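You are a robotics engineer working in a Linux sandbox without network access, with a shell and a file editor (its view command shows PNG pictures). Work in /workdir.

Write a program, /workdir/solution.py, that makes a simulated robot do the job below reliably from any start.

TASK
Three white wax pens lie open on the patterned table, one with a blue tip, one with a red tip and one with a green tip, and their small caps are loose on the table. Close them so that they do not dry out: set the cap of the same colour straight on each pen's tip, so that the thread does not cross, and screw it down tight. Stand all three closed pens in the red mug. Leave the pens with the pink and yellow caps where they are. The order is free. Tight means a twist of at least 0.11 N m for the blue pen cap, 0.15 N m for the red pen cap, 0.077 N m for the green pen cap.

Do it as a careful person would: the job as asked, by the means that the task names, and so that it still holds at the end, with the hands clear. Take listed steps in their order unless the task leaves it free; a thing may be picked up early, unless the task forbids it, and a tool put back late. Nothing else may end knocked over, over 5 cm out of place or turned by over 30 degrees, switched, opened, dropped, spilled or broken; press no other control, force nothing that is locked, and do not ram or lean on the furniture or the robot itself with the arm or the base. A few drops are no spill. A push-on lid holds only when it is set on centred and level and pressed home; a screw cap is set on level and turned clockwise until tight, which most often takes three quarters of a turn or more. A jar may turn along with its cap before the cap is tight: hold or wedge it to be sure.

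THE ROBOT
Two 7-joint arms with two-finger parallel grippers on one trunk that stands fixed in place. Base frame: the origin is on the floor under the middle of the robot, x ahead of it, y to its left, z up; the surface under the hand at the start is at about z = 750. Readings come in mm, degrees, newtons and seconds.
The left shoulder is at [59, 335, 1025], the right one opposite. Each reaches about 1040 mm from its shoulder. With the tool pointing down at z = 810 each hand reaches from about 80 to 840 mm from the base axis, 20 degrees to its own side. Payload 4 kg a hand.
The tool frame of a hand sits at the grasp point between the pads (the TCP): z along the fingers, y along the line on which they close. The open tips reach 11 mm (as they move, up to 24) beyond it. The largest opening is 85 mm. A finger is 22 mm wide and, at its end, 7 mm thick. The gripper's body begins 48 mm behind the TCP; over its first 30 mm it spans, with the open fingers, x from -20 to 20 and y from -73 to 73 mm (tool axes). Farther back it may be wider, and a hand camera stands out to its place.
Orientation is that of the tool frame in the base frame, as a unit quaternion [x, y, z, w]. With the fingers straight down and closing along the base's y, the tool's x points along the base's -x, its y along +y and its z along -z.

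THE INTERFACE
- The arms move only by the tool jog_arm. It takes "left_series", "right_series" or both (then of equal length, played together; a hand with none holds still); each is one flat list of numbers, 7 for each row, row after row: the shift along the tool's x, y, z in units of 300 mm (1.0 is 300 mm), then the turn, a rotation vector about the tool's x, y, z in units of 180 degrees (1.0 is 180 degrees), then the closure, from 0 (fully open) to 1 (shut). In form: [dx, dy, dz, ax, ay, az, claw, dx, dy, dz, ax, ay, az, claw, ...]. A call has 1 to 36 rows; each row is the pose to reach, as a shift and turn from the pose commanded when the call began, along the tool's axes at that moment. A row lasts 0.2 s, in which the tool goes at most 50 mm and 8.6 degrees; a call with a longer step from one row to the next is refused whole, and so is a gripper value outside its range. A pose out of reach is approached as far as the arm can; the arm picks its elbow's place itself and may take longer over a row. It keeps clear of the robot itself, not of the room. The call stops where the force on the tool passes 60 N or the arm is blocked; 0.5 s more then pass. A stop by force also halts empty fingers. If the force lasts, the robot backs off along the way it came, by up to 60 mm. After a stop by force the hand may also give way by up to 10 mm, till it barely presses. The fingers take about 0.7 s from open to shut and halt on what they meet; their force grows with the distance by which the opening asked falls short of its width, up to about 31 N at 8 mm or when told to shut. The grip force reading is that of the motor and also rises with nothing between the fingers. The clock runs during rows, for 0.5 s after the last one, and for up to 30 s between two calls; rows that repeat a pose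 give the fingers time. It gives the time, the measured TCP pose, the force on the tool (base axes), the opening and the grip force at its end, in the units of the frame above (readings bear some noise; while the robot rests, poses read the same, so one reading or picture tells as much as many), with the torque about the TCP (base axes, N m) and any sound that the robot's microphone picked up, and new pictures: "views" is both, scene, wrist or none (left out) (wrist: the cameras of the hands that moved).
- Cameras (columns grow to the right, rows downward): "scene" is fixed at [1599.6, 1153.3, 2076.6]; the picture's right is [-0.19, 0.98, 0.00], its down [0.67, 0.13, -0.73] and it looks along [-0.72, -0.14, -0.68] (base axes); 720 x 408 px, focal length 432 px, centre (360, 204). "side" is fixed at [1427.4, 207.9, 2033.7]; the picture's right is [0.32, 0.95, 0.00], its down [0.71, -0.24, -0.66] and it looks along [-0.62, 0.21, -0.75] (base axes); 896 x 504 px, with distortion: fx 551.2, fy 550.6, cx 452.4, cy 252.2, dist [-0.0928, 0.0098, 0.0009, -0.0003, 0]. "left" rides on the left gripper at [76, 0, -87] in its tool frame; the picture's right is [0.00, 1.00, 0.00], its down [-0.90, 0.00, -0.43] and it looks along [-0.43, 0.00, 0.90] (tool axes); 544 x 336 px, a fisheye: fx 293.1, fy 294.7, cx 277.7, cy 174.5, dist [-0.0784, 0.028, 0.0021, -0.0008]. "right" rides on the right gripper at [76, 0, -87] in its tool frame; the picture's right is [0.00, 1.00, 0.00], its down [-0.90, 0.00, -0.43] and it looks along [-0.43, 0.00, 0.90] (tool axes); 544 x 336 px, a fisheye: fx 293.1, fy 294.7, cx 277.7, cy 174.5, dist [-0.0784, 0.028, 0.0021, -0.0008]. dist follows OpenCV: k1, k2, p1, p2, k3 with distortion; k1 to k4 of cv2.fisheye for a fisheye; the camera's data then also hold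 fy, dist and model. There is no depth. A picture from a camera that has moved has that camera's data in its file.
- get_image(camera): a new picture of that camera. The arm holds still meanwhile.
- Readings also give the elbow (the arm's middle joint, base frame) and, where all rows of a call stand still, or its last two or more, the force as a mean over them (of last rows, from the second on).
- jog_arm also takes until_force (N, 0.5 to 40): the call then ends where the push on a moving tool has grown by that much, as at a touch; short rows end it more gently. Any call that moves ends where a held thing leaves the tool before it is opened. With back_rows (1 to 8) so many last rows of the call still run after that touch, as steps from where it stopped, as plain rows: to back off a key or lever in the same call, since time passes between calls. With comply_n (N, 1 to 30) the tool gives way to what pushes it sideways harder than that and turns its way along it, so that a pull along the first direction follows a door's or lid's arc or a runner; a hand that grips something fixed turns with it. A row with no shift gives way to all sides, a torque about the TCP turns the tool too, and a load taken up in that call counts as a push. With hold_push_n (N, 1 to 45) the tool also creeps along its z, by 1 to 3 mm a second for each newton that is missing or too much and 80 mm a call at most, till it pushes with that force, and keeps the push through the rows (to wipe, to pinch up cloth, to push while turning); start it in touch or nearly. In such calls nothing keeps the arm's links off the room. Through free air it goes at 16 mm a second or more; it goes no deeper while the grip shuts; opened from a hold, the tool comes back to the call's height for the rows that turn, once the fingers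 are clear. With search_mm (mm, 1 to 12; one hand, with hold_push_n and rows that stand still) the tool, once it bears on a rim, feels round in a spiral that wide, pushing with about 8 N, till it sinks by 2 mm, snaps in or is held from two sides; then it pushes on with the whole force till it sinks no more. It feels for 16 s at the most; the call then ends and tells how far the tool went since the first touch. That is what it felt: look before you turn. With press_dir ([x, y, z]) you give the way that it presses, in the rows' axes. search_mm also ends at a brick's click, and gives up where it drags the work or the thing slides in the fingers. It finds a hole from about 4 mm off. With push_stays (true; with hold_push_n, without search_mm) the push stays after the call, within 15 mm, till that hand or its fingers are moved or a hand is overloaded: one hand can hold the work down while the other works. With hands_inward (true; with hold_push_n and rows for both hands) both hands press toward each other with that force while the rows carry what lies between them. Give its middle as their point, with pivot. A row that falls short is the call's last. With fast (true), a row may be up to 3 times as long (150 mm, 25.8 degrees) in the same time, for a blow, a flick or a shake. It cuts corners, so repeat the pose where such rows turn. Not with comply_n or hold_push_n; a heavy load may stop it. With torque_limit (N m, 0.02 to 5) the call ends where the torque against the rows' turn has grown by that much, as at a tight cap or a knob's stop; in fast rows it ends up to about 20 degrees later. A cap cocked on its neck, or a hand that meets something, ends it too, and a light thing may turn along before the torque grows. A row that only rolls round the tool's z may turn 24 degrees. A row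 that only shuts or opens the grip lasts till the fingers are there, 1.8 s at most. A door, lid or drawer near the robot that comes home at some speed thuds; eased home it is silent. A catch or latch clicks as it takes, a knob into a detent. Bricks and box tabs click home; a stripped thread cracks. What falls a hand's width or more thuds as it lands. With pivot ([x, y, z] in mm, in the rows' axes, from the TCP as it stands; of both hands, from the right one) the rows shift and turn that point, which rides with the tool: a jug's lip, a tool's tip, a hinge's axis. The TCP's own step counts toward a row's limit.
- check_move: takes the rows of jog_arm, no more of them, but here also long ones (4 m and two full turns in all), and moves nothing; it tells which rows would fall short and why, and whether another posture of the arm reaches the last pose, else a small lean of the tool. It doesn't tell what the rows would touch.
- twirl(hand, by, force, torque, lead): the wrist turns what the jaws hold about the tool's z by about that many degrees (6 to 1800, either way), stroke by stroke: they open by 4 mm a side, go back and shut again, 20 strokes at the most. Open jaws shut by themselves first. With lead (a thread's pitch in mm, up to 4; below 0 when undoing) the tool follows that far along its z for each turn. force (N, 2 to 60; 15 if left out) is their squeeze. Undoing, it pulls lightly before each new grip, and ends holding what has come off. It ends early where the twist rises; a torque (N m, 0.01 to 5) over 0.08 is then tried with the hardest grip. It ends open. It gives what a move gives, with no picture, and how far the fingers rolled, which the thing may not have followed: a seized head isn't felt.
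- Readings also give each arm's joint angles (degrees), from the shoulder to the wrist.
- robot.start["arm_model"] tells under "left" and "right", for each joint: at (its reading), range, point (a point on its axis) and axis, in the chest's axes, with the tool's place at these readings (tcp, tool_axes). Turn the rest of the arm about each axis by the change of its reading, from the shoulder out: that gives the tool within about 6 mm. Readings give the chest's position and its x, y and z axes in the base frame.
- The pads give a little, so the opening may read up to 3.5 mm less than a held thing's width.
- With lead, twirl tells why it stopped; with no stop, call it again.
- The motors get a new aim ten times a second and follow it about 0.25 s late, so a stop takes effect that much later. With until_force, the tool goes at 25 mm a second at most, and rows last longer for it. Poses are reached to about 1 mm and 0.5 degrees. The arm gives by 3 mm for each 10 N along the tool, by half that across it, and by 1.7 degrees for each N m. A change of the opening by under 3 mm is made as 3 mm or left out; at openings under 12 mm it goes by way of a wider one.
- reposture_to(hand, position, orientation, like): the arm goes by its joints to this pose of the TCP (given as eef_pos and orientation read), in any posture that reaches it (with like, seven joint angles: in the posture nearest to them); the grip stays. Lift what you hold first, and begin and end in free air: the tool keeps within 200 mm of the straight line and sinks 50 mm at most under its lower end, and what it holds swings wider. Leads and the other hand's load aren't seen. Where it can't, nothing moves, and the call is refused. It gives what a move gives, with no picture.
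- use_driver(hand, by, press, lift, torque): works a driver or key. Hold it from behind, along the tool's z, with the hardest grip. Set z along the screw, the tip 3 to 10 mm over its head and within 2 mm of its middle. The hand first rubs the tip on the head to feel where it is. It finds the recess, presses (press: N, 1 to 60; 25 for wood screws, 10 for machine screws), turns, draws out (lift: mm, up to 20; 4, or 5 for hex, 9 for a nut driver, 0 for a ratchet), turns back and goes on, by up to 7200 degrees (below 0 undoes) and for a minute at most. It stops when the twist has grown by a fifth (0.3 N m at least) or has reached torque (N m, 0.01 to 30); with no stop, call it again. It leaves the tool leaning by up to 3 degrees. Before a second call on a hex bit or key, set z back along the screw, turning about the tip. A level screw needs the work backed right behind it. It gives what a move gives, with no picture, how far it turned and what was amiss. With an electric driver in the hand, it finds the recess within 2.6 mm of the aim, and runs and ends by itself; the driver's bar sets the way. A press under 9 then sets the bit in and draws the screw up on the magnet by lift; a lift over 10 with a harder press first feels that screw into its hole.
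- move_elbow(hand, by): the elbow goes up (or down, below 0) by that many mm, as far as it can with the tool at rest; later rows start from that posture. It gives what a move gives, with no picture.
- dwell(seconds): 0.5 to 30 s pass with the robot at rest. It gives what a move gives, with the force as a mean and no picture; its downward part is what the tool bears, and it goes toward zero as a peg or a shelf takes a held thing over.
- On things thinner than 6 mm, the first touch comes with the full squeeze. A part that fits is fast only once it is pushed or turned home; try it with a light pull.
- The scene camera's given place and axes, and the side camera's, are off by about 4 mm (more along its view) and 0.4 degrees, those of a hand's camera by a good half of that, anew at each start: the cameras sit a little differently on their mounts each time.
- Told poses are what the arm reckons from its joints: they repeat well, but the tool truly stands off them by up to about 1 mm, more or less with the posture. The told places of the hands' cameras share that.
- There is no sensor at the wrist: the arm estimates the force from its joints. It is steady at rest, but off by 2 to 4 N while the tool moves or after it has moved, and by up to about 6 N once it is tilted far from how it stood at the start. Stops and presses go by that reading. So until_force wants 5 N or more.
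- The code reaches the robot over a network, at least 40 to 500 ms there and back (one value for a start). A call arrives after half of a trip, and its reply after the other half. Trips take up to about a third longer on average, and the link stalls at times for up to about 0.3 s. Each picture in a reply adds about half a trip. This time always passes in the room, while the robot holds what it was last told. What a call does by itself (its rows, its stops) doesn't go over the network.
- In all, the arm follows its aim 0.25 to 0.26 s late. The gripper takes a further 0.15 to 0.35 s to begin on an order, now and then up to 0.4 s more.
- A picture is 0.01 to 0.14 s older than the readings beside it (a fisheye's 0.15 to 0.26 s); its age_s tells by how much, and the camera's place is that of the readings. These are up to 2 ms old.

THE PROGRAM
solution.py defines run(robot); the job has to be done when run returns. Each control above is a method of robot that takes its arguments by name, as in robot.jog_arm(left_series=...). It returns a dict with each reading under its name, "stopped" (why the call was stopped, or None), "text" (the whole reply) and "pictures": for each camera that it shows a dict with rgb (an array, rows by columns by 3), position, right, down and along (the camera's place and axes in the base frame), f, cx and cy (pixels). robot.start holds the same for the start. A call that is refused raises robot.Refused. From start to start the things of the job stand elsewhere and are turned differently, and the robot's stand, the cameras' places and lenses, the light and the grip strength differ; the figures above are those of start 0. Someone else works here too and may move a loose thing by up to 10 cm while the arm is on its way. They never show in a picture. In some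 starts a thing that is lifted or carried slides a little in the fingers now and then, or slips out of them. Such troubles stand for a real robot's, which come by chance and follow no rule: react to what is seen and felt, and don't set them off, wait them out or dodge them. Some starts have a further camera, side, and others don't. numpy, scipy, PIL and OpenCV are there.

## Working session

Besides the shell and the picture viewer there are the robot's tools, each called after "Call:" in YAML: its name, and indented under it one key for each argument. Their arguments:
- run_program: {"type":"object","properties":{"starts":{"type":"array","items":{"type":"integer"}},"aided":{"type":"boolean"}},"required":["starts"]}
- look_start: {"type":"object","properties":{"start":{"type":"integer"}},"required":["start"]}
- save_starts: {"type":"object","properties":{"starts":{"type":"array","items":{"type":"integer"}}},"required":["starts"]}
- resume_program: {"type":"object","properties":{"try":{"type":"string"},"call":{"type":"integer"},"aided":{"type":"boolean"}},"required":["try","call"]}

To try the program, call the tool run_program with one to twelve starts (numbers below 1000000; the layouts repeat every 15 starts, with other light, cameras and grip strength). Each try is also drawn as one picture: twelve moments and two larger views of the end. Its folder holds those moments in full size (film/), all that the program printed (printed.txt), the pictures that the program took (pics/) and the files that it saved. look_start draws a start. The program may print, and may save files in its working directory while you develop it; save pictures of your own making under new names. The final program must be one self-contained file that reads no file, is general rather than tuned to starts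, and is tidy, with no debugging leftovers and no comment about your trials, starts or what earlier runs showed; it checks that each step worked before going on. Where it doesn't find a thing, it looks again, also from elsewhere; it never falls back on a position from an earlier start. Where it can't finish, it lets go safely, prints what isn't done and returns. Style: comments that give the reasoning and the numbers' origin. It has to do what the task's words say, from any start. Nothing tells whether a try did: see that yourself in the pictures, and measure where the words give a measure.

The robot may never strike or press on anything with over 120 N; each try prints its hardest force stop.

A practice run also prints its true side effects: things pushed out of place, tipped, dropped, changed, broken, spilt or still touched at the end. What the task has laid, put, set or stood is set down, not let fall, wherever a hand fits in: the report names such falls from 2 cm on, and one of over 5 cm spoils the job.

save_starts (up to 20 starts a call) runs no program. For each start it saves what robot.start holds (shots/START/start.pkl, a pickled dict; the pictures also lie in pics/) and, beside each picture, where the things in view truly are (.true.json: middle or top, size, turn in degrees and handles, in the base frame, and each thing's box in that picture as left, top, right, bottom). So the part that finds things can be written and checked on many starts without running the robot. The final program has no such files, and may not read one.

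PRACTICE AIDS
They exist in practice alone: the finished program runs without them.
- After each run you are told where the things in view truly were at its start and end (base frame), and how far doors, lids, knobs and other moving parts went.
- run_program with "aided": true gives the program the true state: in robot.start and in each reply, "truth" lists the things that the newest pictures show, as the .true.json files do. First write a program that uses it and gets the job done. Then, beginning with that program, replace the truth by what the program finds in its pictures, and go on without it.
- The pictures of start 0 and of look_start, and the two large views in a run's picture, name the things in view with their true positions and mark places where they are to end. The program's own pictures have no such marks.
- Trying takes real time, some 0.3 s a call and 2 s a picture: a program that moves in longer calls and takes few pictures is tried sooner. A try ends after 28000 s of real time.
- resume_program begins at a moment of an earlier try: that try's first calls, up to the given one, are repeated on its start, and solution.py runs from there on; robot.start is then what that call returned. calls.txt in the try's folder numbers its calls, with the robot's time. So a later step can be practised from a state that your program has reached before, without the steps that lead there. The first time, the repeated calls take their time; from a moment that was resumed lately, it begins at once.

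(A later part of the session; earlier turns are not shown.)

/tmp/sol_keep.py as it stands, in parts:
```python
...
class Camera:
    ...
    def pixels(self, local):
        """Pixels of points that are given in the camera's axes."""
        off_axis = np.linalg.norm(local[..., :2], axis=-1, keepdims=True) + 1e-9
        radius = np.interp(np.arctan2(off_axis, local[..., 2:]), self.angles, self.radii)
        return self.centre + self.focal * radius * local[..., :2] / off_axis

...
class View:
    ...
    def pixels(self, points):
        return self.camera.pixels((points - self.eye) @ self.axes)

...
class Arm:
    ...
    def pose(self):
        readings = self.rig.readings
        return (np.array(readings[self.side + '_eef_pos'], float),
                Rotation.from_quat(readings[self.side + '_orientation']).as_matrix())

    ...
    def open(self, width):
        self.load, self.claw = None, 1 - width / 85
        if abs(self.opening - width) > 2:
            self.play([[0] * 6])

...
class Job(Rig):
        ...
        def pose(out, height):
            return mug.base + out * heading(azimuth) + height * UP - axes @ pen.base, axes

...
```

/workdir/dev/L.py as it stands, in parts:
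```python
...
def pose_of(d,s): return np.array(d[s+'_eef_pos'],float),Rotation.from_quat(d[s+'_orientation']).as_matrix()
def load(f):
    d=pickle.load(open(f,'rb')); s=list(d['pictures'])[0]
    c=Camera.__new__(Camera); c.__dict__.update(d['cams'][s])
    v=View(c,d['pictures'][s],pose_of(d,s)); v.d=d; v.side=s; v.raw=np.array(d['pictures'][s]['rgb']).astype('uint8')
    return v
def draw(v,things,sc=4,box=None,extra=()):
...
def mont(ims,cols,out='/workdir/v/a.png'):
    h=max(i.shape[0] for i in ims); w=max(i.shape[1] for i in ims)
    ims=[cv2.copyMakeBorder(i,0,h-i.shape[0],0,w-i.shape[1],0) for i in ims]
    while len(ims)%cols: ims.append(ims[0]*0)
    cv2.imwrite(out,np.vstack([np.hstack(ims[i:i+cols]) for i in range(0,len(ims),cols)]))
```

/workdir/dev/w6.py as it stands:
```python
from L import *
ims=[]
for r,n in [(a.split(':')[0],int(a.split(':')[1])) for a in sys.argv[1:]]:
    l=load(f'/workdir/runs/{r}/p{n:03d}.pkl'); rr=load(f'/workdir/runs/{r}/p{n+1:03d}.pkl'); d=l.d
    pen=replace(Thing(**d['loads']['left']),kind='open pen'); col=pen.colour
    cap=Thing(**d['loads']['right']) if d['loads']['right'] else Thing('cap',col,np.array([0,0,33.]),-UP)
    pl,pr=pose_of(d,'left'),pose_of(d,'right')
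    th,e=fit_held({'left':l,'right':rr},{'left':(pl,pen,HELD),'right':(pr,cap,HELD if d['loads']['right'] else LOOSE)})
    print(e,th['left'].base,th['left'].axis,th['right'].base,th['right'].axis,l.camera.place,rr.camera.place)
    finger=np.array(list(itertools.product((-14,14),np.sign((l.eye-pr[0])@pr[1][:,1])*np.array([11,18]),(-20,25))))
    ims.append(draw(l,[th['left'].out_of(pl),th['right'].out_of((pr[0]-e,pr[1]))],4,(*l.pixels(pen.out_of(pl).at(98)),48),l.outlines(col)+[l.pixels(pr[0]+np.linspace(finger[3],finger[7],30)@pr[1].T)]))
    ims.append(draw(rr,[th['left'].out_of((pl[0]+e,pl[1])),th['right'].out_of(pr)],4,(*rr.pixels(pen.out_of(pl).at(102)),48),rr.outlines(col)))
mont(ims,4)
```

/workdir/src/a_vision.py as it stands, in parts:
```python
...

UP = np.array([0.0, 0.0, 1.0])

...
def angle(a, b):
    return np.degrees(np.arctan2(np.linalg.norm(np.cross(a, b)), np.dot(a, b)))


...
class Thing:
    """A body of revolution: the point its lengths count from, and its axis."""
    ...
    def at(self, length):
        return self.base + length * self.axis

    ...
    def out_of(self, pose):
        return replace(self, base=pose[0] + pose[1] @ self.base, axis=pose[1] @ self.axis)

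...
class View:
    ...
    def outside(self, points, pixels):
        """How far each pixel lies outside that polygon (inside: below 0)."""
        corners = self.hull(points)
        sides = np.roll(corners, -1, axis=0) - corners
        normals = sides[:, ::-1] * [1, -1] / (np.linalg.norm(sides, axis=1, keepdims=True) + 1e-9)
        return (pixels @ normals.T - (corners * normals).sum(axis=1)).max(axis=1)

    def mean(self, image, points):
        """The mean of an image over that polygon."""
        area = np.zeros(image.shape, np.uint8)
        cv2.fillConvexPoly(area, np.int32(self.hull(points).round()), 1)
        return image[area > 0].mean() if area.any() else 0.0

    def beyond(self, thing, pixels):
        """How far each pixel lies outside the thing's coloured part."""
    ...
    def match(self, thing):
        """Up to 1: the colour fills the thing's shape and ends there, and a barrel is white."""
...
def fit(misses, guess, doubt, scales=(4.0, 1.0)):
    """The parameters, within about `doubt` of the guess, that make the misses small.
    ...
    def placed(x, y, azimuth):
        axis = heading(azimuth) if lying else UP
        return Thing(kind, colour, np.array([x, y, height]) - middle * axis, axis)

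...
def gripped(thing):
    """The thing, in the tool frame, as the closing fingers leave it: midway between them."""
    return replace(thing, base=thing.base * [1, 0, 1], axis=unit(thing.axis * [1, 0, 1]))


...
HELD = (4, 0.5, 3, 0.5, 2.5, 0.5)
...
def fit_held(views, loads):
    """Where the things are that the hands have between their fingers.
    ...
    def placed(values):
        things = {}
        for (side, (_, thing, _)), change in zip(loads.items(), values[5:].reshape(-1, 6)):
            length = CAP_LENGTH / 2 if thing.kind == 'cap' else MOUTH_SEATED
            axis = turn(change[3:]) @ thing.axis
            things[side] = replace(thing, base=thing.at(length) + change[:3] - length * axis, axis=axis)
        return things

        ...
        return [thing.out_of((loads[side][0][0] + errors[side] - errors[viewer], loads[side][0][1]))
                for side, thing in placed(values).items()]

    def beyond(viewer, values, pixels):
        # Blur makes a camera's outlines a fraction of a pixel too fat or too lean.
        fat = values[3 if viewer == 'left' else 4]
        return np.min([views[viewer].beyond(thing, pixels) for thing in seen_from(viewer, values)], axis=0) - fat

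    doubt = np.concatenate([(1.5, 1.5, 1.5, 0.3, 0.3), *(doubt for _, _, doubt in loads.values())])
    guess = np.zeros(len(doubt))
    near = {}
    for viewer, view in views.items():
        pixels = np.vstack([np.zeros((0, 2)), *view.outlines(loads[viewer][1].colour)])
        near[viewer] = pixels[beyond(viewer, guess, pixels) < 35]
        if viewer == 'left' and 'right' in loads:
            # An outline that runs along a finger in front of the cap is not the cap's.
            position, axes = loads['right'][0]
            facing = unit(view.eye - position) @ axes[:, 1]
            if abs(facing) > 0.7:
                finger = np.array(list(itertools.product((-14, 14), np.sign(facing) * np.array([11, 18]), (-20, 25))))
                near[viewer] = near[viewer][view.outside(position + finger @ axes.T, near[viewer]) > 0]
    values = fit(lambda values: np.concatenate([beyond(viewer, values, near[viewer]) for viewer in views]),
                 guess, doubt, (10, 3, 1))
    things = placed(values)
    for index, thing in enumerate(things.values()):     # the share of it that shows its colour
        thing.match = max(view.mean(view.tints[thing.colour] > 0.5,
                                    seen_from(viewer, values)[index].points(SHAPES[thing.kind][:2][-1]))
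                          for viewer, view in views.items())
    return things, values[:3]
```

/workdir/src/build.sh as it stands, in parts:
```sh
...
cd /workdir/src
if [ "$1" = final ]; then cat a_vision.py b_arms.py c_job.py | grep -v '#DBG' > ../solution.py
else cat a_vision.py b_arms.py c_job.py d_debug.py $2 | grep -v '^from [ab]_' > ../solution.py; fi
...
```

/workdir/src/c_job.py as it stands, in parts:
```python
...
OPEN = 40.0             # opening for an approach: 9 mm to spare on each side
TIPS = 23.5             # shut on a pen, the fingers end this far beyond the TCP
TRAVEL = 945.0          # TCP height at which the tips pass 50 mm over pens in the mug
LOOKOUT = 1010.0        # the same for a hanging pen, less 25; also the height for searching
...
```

View /workdir/v/a.png

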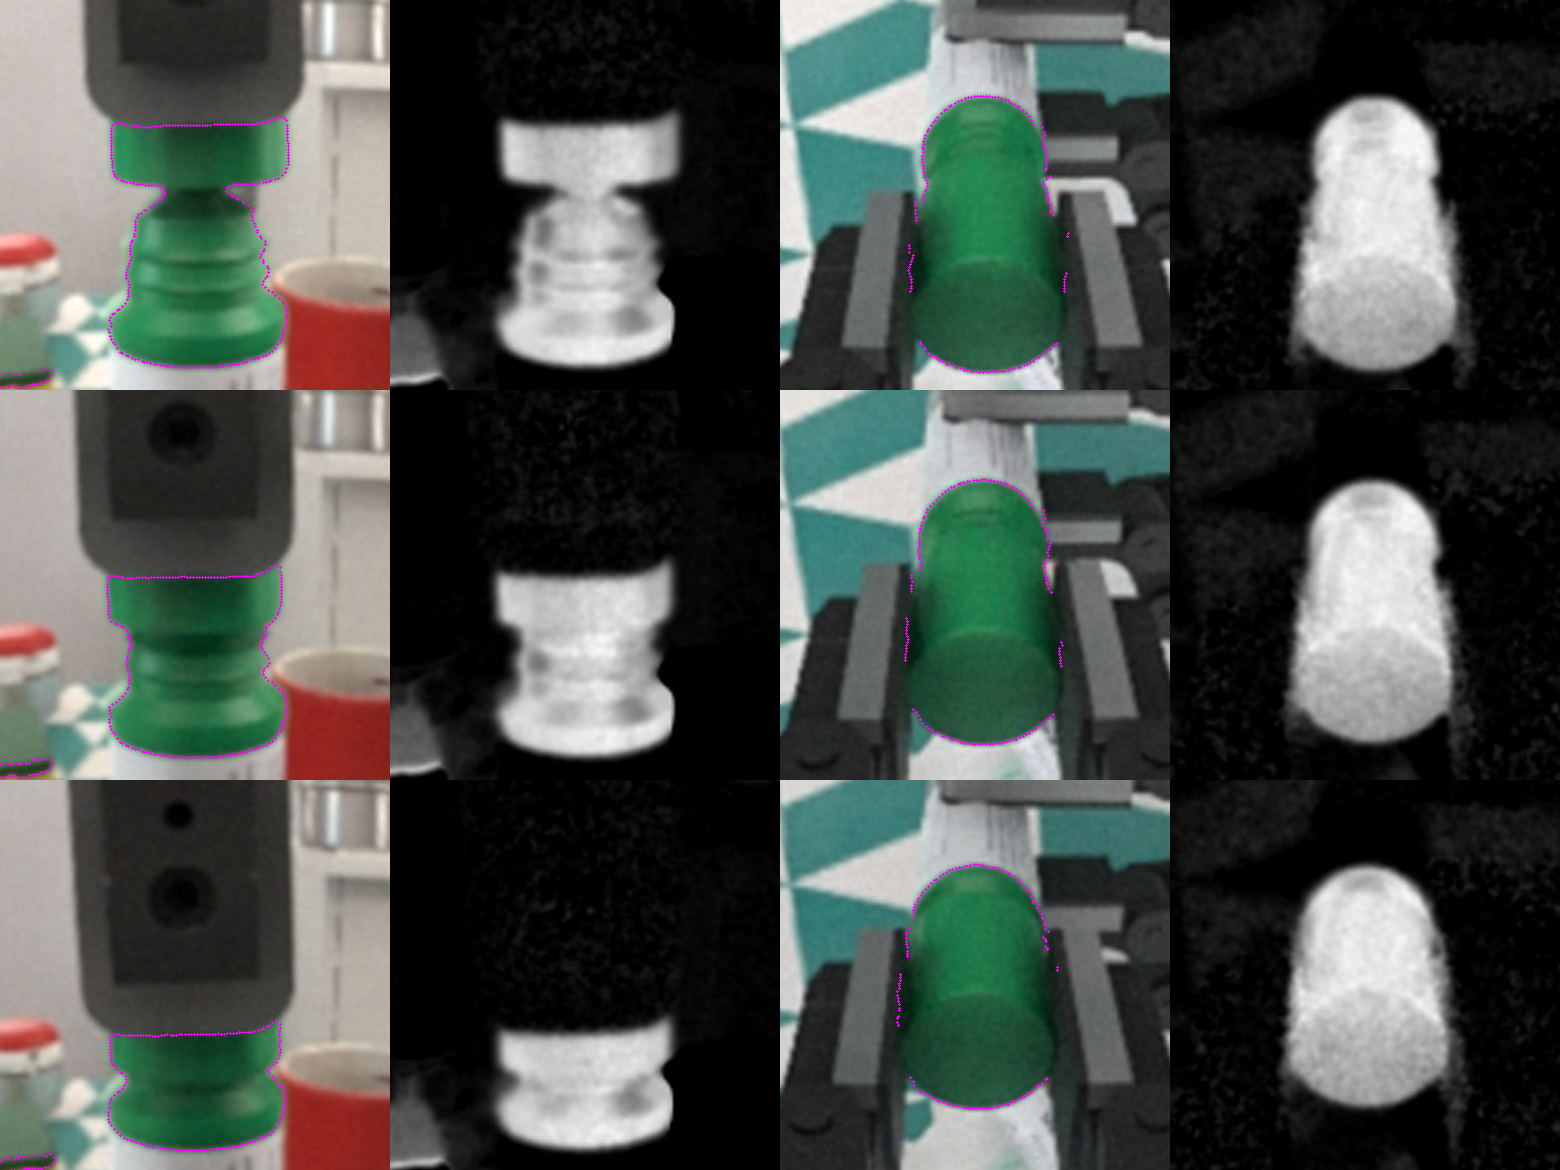

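```bash
cd /workdir/dev && python3 w6.py 012_start12:37 012_start12:40 >/dev/null
```

```text
(no output)
```

View /workdir/v/a.png

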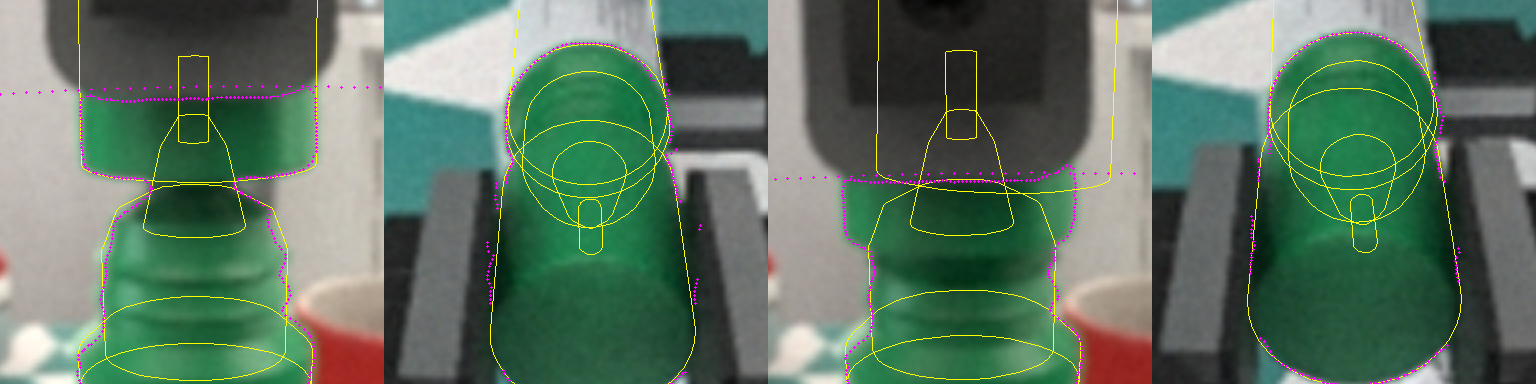

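```bash
cd /workdir/dev && cat > w7.py <<'EOF'
from L import *
ims=[]; cnt={}
for r,col in [('012_start4','red'),('012_start11','blue'),('012_start9','green'),('012_start12','red'),('012_start12','blue')]:
  for f in sorted(glob.glob(f'/workdir/runs/{r}/p*.pkl')):
    d=pickle.load(open(f,'rb'))
    t=d['T'].get(col+' pen cap')
    if not t or t['centre'][2]>770 or 'right' not in d['pictures']: continue
    p,R=pose_of(d,'right'); c=np.array(t['centre'])
    if np.linalg.norm(((c-p)@R)[:2])>40: continue
    k=(r,col,t['tilt']); cnt[k]=cnt.get(k,0)+1
    if cnt[k]>(6 if t['tilt']==90 else 4): continue
    v=load(f); px=v.pixels(c); dist=np.linalg.norm(v.eye-c); rad=24*293/dist
    im=draw(v,[],8,(*px,rad)); im=cv2.resize(im,(220,220),interpolation=cv2.INTER_AREA)
    cv2.putText(im,f"{r[9:]}/{f[-7:-4]} t{t['tilt']} {dist:.0f}",(3,14),0,.5,(0,0,0),2); ims.append(im)
mont(ims,7)
EOF
python3 w7.py
```

```text
(no output)
```

View /workdir/v/a.png

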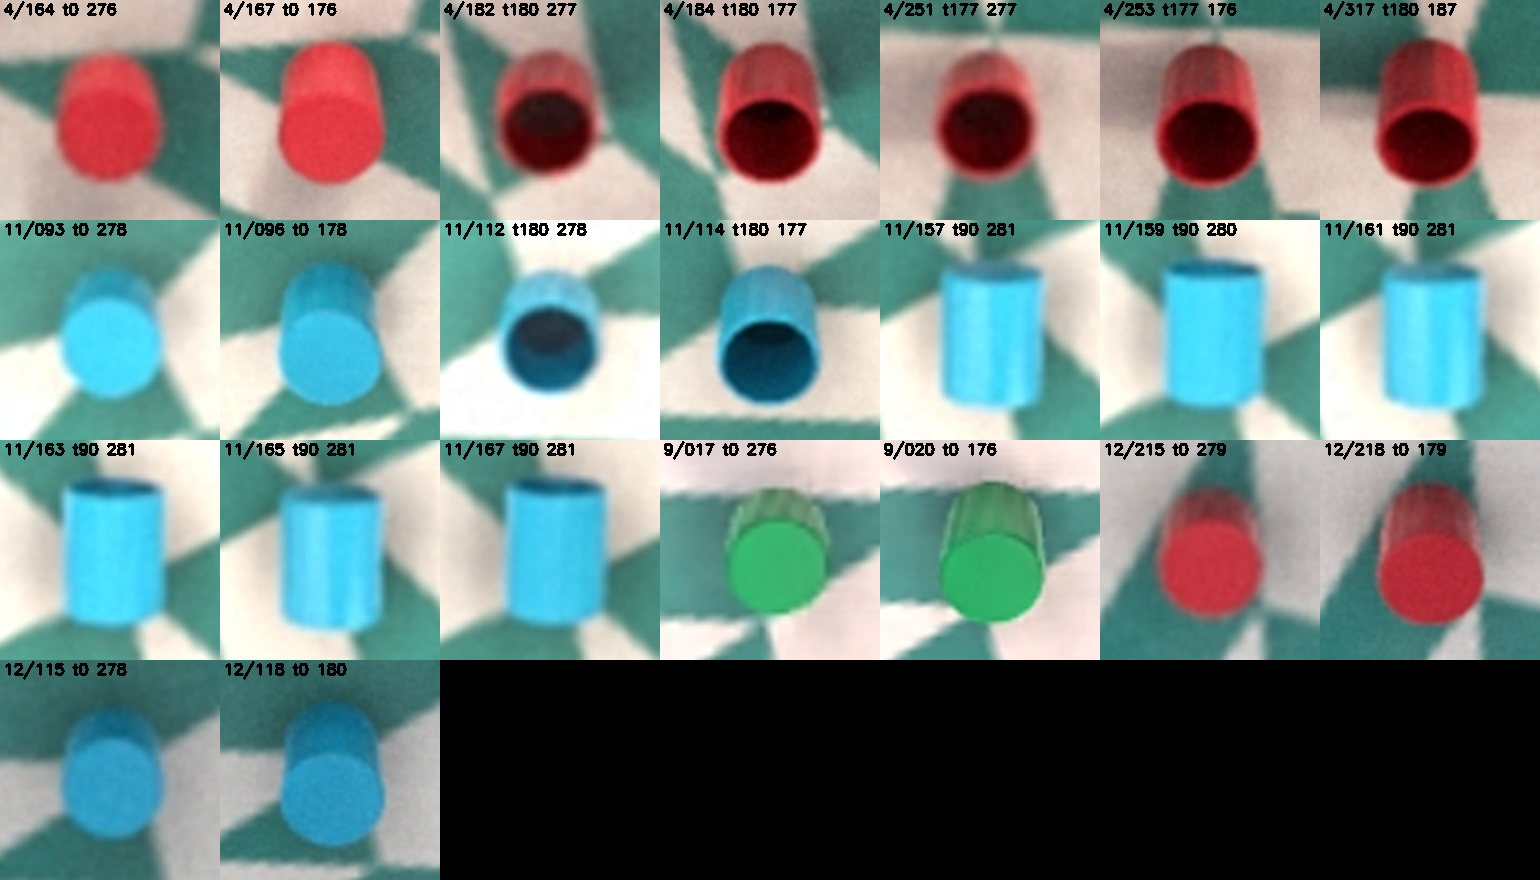

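```bash
cd /workdir/dev && cat > w8.py <<'EOF'
# replay of check_load + sights
from L import *
import a_vision,re
def seqs(r):
    out=[];cur=None
    for line in open(r+'/printed.txt'):
        if line.startswith('=='):
            cur=[] if 'set_cap_on' in line else None
            if cur is not None: out.append(cur)
        m=re.match(r'  \[(\d+)\] picture left',line)
        if m and cur is not None: cur.append(int(m[1]))
    return out
rows=[]
for r in sys.argv[1:]:
    for q in seqs(r):
        V=[(load(f'{r}/p{n:03d}.pkl'),load(f'{r}/p{n+1:03d}.pkl')) for n in q[:7]]
        d=V[0][0].d; pen,cap=Thing(**d['loads']['left']),Thing(**d['loads']['right']); col=pen.colour
        if cap.colour!=col or V[0][1].d['T'][col+' pen cap']['tilt']>30 or len(V)<3: continue
        l,rr=V[0]
        pen=gripped(fit_held({'left':l},{'left':(l.pose,pen,HELD)})[0]['left'])
        cap=gripped(fit_held({'right':rr},{'right':(rr.pose,cap,HELD)})[0]['right'])
        e0=cap.out_of(rr.pose).at(14)-rr.d['T'][col+' pen cap']['centre']; p0=np.degrees(cap.axis[0])
        H=[];E=[]
        for l,rr in V[1:]:
            th,e=fit_held({'left':l,'right':rr},{'left':(l.pose,pen,HELD),'right':(rr.pose,cap,HELD)})
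            pen,cap=gripped(th['left']),gripped(th['right'])
            P,C=th['left'].out_of((l.pose[0]+e,l.pose[1])),th['right'].out_of(rr.pose)
            T=rr.d['T']; tp=np.array(T[col+' wax pen']['centre']); 
            E.append([*(C.at(14)-T[col+' pen cap']['centre']),angle(P.axis,UP)-T[col+' wax pen']['tilt']])
            # where the right tool would be sent, less the left tool's place
            H.append([*(P.at(97)-l.pose[0]-(C.base-rr.pose[0])),np.degrees(cap.axis[0]),np.degrees(np.arcsin(pen.axis[2]))])
        H,E=np.array(H),np.array(E)
        print(r[-7:],col[0],'first',e0.round(1),round(p0,1),'| range',np.ptp(H[1:],axis=0).round(1),'cap pitch',H[:,3].round(1),'| err',abs(E).max(0).round(1))
        rows.append([*abs(e0),abs(p0),*np.ptp(H[1:],axis=0),abs(H[:,3]).max(),*abs(E).max(0)])
print('mean',np.mean(rows,0)); print('max ',np.max(rows,0))
EOF
(python3 w8.py ../runs/012_start{1,2,3,4,5,6} > /tmp/o1 &  python3 w8.py ../runs/012_start{8,9,10,12,13} ../runs/011_start7 > /tmp/o2; wait); tail -qn2 /tmp/o1 /tmp/o2
cd ../src && python3 - <<'EOF'
s=open('a_vision.py').read()
a=s.index("    doubt = np.concatenate([(1.5, 1.5, 1.5, 0.3, 0.3)")
b=s.index("    things = placed(values)\n    for index, thing in enumerate")
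s=s[:a]+'''    def misses(values):
        # Neighbouring points of an outline share their error, so only every third one counts.
        return np.concatenate([np.maximum(beyond(viewer, values, pixels[::3]), least[::3])
                               for viewer, (pixels, least) in outlines.items()])

    doubt = np.concatenate([(1.5, 1.5, 1.5, 0.3, 0.3), *(doubt for _, _, doubt in loads.values())])
    guess = np.zeros(len(doubt))
    outlines = {}
    for viewer, view in views.items():
        pixels = np.vstack([np.zeros((0, 2)), *view.outlines(loads[viewer][1].colour)])
        pixels = pixels[beyond(viewer, guess, pixels) < 40]
        at_finger = np.zeros(len(pixels), bool)
        if 'right' in loads and loads['right'][2] is HELD:
            position, axes = loads['right'][0]
            for side in (1, -1):
                finger = np.array(list(itertools.product((-12, 12), (10 * side, 18 * side), (-14, TIPS + 4))))
                at_finger |= view.outside(position + finger @ axes.T, pixels) < 0
        # The right camera sees the cap's glow on the pads beside it.  For the
        # left one a finger hides part of the cap, which may reach further there.
        if viewer == 'right':
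            pixels, at_finger = pixels[~at_finger], at_finger[~at_finger]
        outlines[viewer] = pixels, np.where(at_finger, -0.5, -np.inf)
    values = fit(misses, guess, doubt, (8, 3, 1))
'''+s[b:]
s=s.replace("UP = np.array([0.0, 0.0, 1.0])","TIPS = 23.5             # shut on a pen, the fingers end this far beyond the TCP\nUP = np.array([0.0, 0.0, 1.0])")
open('a_vision.py','w').write(s)
EOF
cd ../dev; (python3 w8.py ../runs/012_start{1,2,3,4,5,6} > /tmp/o1 &  python3 w8.py ../runs/012_start{8,9,10,12,13} ../runs/011_start7 > /tmp/o2; wait); cat /tmp/o1 /tmp/o2
```

```text
mean [0.76 0.5  1.31 1.85 0.73 1.61 0.69 1.58 1.84 2.07 1.2  0.57 1.13 1.62]
max  [2.84 1.14 4.36 5.01 1.71 3.26 1.28 5.56 4.52 5.94 2.33 0.87 2.34 3.79]
mean [0.65 0.56 0.97 1.59 1.05 1.84 1.1  1.53 2.29 2.04 1.11 0.56 1.25 2.12]
max  [1.98 1.42 2.39 4.33 6.81 3.95 5.87 5.94 5.12 6.24 5.22 1.08 6.11 3.77]
_start1 g first [0.7 0.1 1. ] -0.3 | range [0.5 1.  0.1 0.3 1.1] cap pitch [0.  0.3 0.2 0.5] | err [0.3 0.6 0.5 1. ]
_start1 b first [0.4 0.3 1. ] -0.2 | range [0.8 2.1 0.2 0.6 1.8] cap pitch [ 0.   0.6  0.2  0.2 -0. ] | err [0.4 0.9 0.9 1.2]
_start1 r first [0.6 0.1 2.1] -0.6 | range [1.2 1.8 0.5 0.4 2.4] cap pitch [-0.3 -0.4 -0.4 -0.2 -0. ] | err [1.1 0.9 0.7 1.5]
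_start2 g first [ 0.1  0.2 -0.1] -0.3 | range [0.4 0.8 0.8 0.5 1.1] cap pitch [ 0.1 -0.1 -0.1 -0.6] | err [0.9 0.5 0.7 0.8]
_start2 b first [-0.4  0.5  0.3] -0.0 | range [0.8 2.  1.1 0.8 2.9] cap pitch [0.7 0.9 1.7 1.1] | err [1.3 0.6 0.7 2.8]
_start2 r first [-0.3 -0.1 -0.4] -0.2 | range [0.7 0.6 0.6 0.6 1.6] cap pitch [ 0.6  0.3  0.2  0.2 -0.3 -0.3] | err [0.5 0.7 0.6 0.6]
_start3 g first [-0.1  0.3  0.2] 0.1 | range [0.8 1.9 0.1 0.2 1.2] cap pitch [-0.   0.   0.2  0.1 -0. ] | err [0.7 0.6 1.  0.3]
_start3 b first [-1.1  0.1  0.3] -0.2 | range [0.4 0.6 0.5 0.8 0.2] cap pitch [-0.7  0.   0.8  0.5] | err [1.1 0.4 0.7 0.6]
_start3 r first [-0.   0.   0.7] -0.1 | range [1.4 2.1 0.6 1.1 2.1] cap pitch [0.2 0.1 0.5 1.2] | err [0.9 0.4 0.2 1.2]
_start4 g first [ 0.1 -0.1 -0.7] 0.3 | range [0.4 1.1 0.7 0.2 0.6] cap pitch [0.6 0.7 0.7 0.9 0.9] | err [0.7 0.5 0.9 1. ]
_start4 b first [-0.2 -0.2  0.4] 0.4 | range [0.5 0.9 0.6 0.3 1.1] cap pitch [0.5 0.6 0.9 0.7 0.9] | err [0.7 0.8 0.4 0.7]
_start5 g first [ 0.2 -0.2 -1.2] -0.7 | range [0.8 0.9 0.6 0.5 0.4] cap pitch [-0.4 -0.2 -0.5 -0.7] | err [1.1 0.6 1.1 1. ]
_start5 b first [ 0.2  0.8 -1.4] 0.0 | range [0.5 2.  1.3 0.3 1.7] cap pitch [1.1 1.1 1.2 1.  0.9 0.9] | err [1.6 0.4 0.5 1.2]
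_start5 r first [-1.3  0.2  0.3] 0.1 | range [0.8 2.3 0.2 0.5 2.6] cap pitch [0.7 0.6 0.6 1.1] | err [1.  0.3 1.3 2.1]
_start6 g first [-0.1  0.1  0.1] -0.0 | range [1.2 3.3 0.7 1.4 1.3] cap pitch [-0.3  0.   0.3  0.3  1.4  0.6] | err [0.5 0.2 1.  3.2]
_start6 b first [ 0.2  0.1 -0.2] -0.2 | range [0.3 0.4 0.4 0.5 0.1] cap pitch [-0.1  0.4  0.   0.  -0.1] | err [1.1 0.6 0.8 0.5]
_start6 r first [0.1 0.3 0.3] 0.1 | range [1.4 0.9 0.3 0.7 1.2] cap pitch [0.5 0.6 0.7 1.4] | err [1.1 0.4 0.7 1.5]
mean [0.36 0.22 0.62 0.24 0.75 1.46 0.55 0.59 1.38 0.86 0.89 0.55 0.75 1.25]
max  [1.26 0.75 2.05 0.73 1.42 3.27 1.3  1.35 2.87 1.7  1.63 0.93 1.26 3.23]
_start8 g first [-0.   0.4 -0.4] 0.1 | range [0.5 2.1 0.2 0.5 1.2] cap pitch [0.6 0.7 0.3 0.8] | err [0.7 0.4 0.5 0.9]
_start8 b first [-0.3  0.  -0.5] 0.2 | range [1.3 3.4 2.3 1.  2.7] cap pitch [1.4 2.1 1.5 1.  1.4 1.6] | err [0.9 0.7 1.1 1. ]
_start8 r first [-0.1 -0.7 -1. ] -0.1 | range [1.4 2.3 2.  0.4 1.6] cap pitch [0.2 0.6 0.6 0.5 0.2] | err [0.8 0.5 1.  1.6]
_start9 g first [0.2 0.2 0.4] 0.1 | range [0.9 2.  0.5 1.2 1.9] cap pitch [ 0.4  0.2 -0.   0.  -0.6 -1. ] | err [0.3 0.6 0.6 1.3]
_start9 b first [0.3 0.3 0.3] 0.1 | range [0.4 3.7 0.7 0.4 2.9] cap pitch [0.8 0.2 0.6 0.3] | err [0.5 0.3 0.4 2.1]
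_start9 r first [-0.1  0.6  0.9] -0.4 | range [0.5 0.7 0.3 0.2 0.7] cap pitch [ 0.1 -0.1 -0.3 -0.4 -0.3 -0.1] | err [0.5 0.3 0.5 2.5]
_start9 r first [-0.7  0.2  0.4] -0.3 | range [0.9 0.4 0.3 1.2 0.3] cap pitch [-0.3 -0.4  0.2  0.8] | err [0.5 0.9 0.3 2.5]
start10 g first [ 0.5 -0.7 -0.4] -0.1 | range [0.5 0.7 0.4 0.8 1.3] cap pitch [0.2 0.2 0.3 0.7 0.9] | err [0.8 1.  0.9 1.3]
start10 b first [-0.5 -0.3 -0.1] 0.5 | range [0.7 1.7 0.6 0.8 1.8] cap pitch [0.9 0.6 0.9 1.4] | err [0.9 0.5 0.3 0.6]
start10 r first [-0.  -0.9 -1.2] 0.2 | range [0.9 0.4 0.2 1.3 0.6] cap pitch [0.9 1.  1.2 2.3] | err [0.4 0.5 0.9 0.9]
start12 g first [ 0.3  0.4 -0.3] 0.0 | range [2.8 2.3 0.7 0.6 2.7] cap pitch [ 0.2  0.1 -0.1 -0.4 -0.6 -0.4] | err [0.6 0.3 0.9 0.9]
start12 b first [-0.1  0.9  0.3] -0.5 | range [0.2 0.5 0.3 0.3 0.7] cap pitch [-0.4 -0.2 -0.3 -0.4 -0.4 -0.5] | err [0.4 0.3 0.7 0.4]
start12 r first [-0.1 -0.3  0.1] 0.3 | range [0.8 0.9 0.4 0.4 0.5] cap pitch [ 0.4 -0.1 -0.2  0.2] | err [0.8 0.4 1.1 2.7]
start13 g first [0.3 1.  0.5] -0.2 | range [0.1 1.9 0.2 0.4 0.3] cap pitch [0.4 0.5 0.8 0.8 0.9] | err [0.2 0.5 0.3 0.5]
start13 b first [0.1 1.  0.2] 0.0 | range [0.7 3.3 1.7 0.6 3.3] cap pitch [ 0.1 -0.3 -0.4 -0.9 -0.4] | err [1.1 0.7 1.3 1.8]
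start13 r first [0.3 0.1 0.3] -0.6 | range [0.7 1.2 0.5 0.6 0.7] cap pitch [ 1.   0.2 -0.2 -0.4 -0.2] | err [0.7 0.9 0.7 0.9]
_start7 g first [ 0.3  0.1 -0.8] 0.3 | range [0.9 1.9 0.1 0.6 2.1] cap pitch [ 0.3  0.1 -0.3 -0.2  0.3] | err [1.  0.7 0.8 1.2]
_start7 b first [ 0.   0.1 -0.3] 0.1 | range [0.4 1.8 1.4 0.6 1.3] cap pitch [0.9 0.8 0.3 0.2 0.5] | err [0.8 0.2 0.7 0.4]
_start7 r first [ 0.5 -0.5 -0.8] -0.0 | range [1.1 2.7 3.2 1.  2. ] cap pitch [0.4 0.3 0.1 0.5 1.1] | err [1.3 0.5 2.4 1.3]
mean [0.25 0.45 0.48 0.22 0.82 1.77 0.84 0.69 1.5  0.94 0.69 0.53 0.82 1.31]
max  [0.73 0.99 1.22 0.56 2.8  3.65 3.23 1.27 3.31 2.25 1.32 1.01 2.41 2.67]
```

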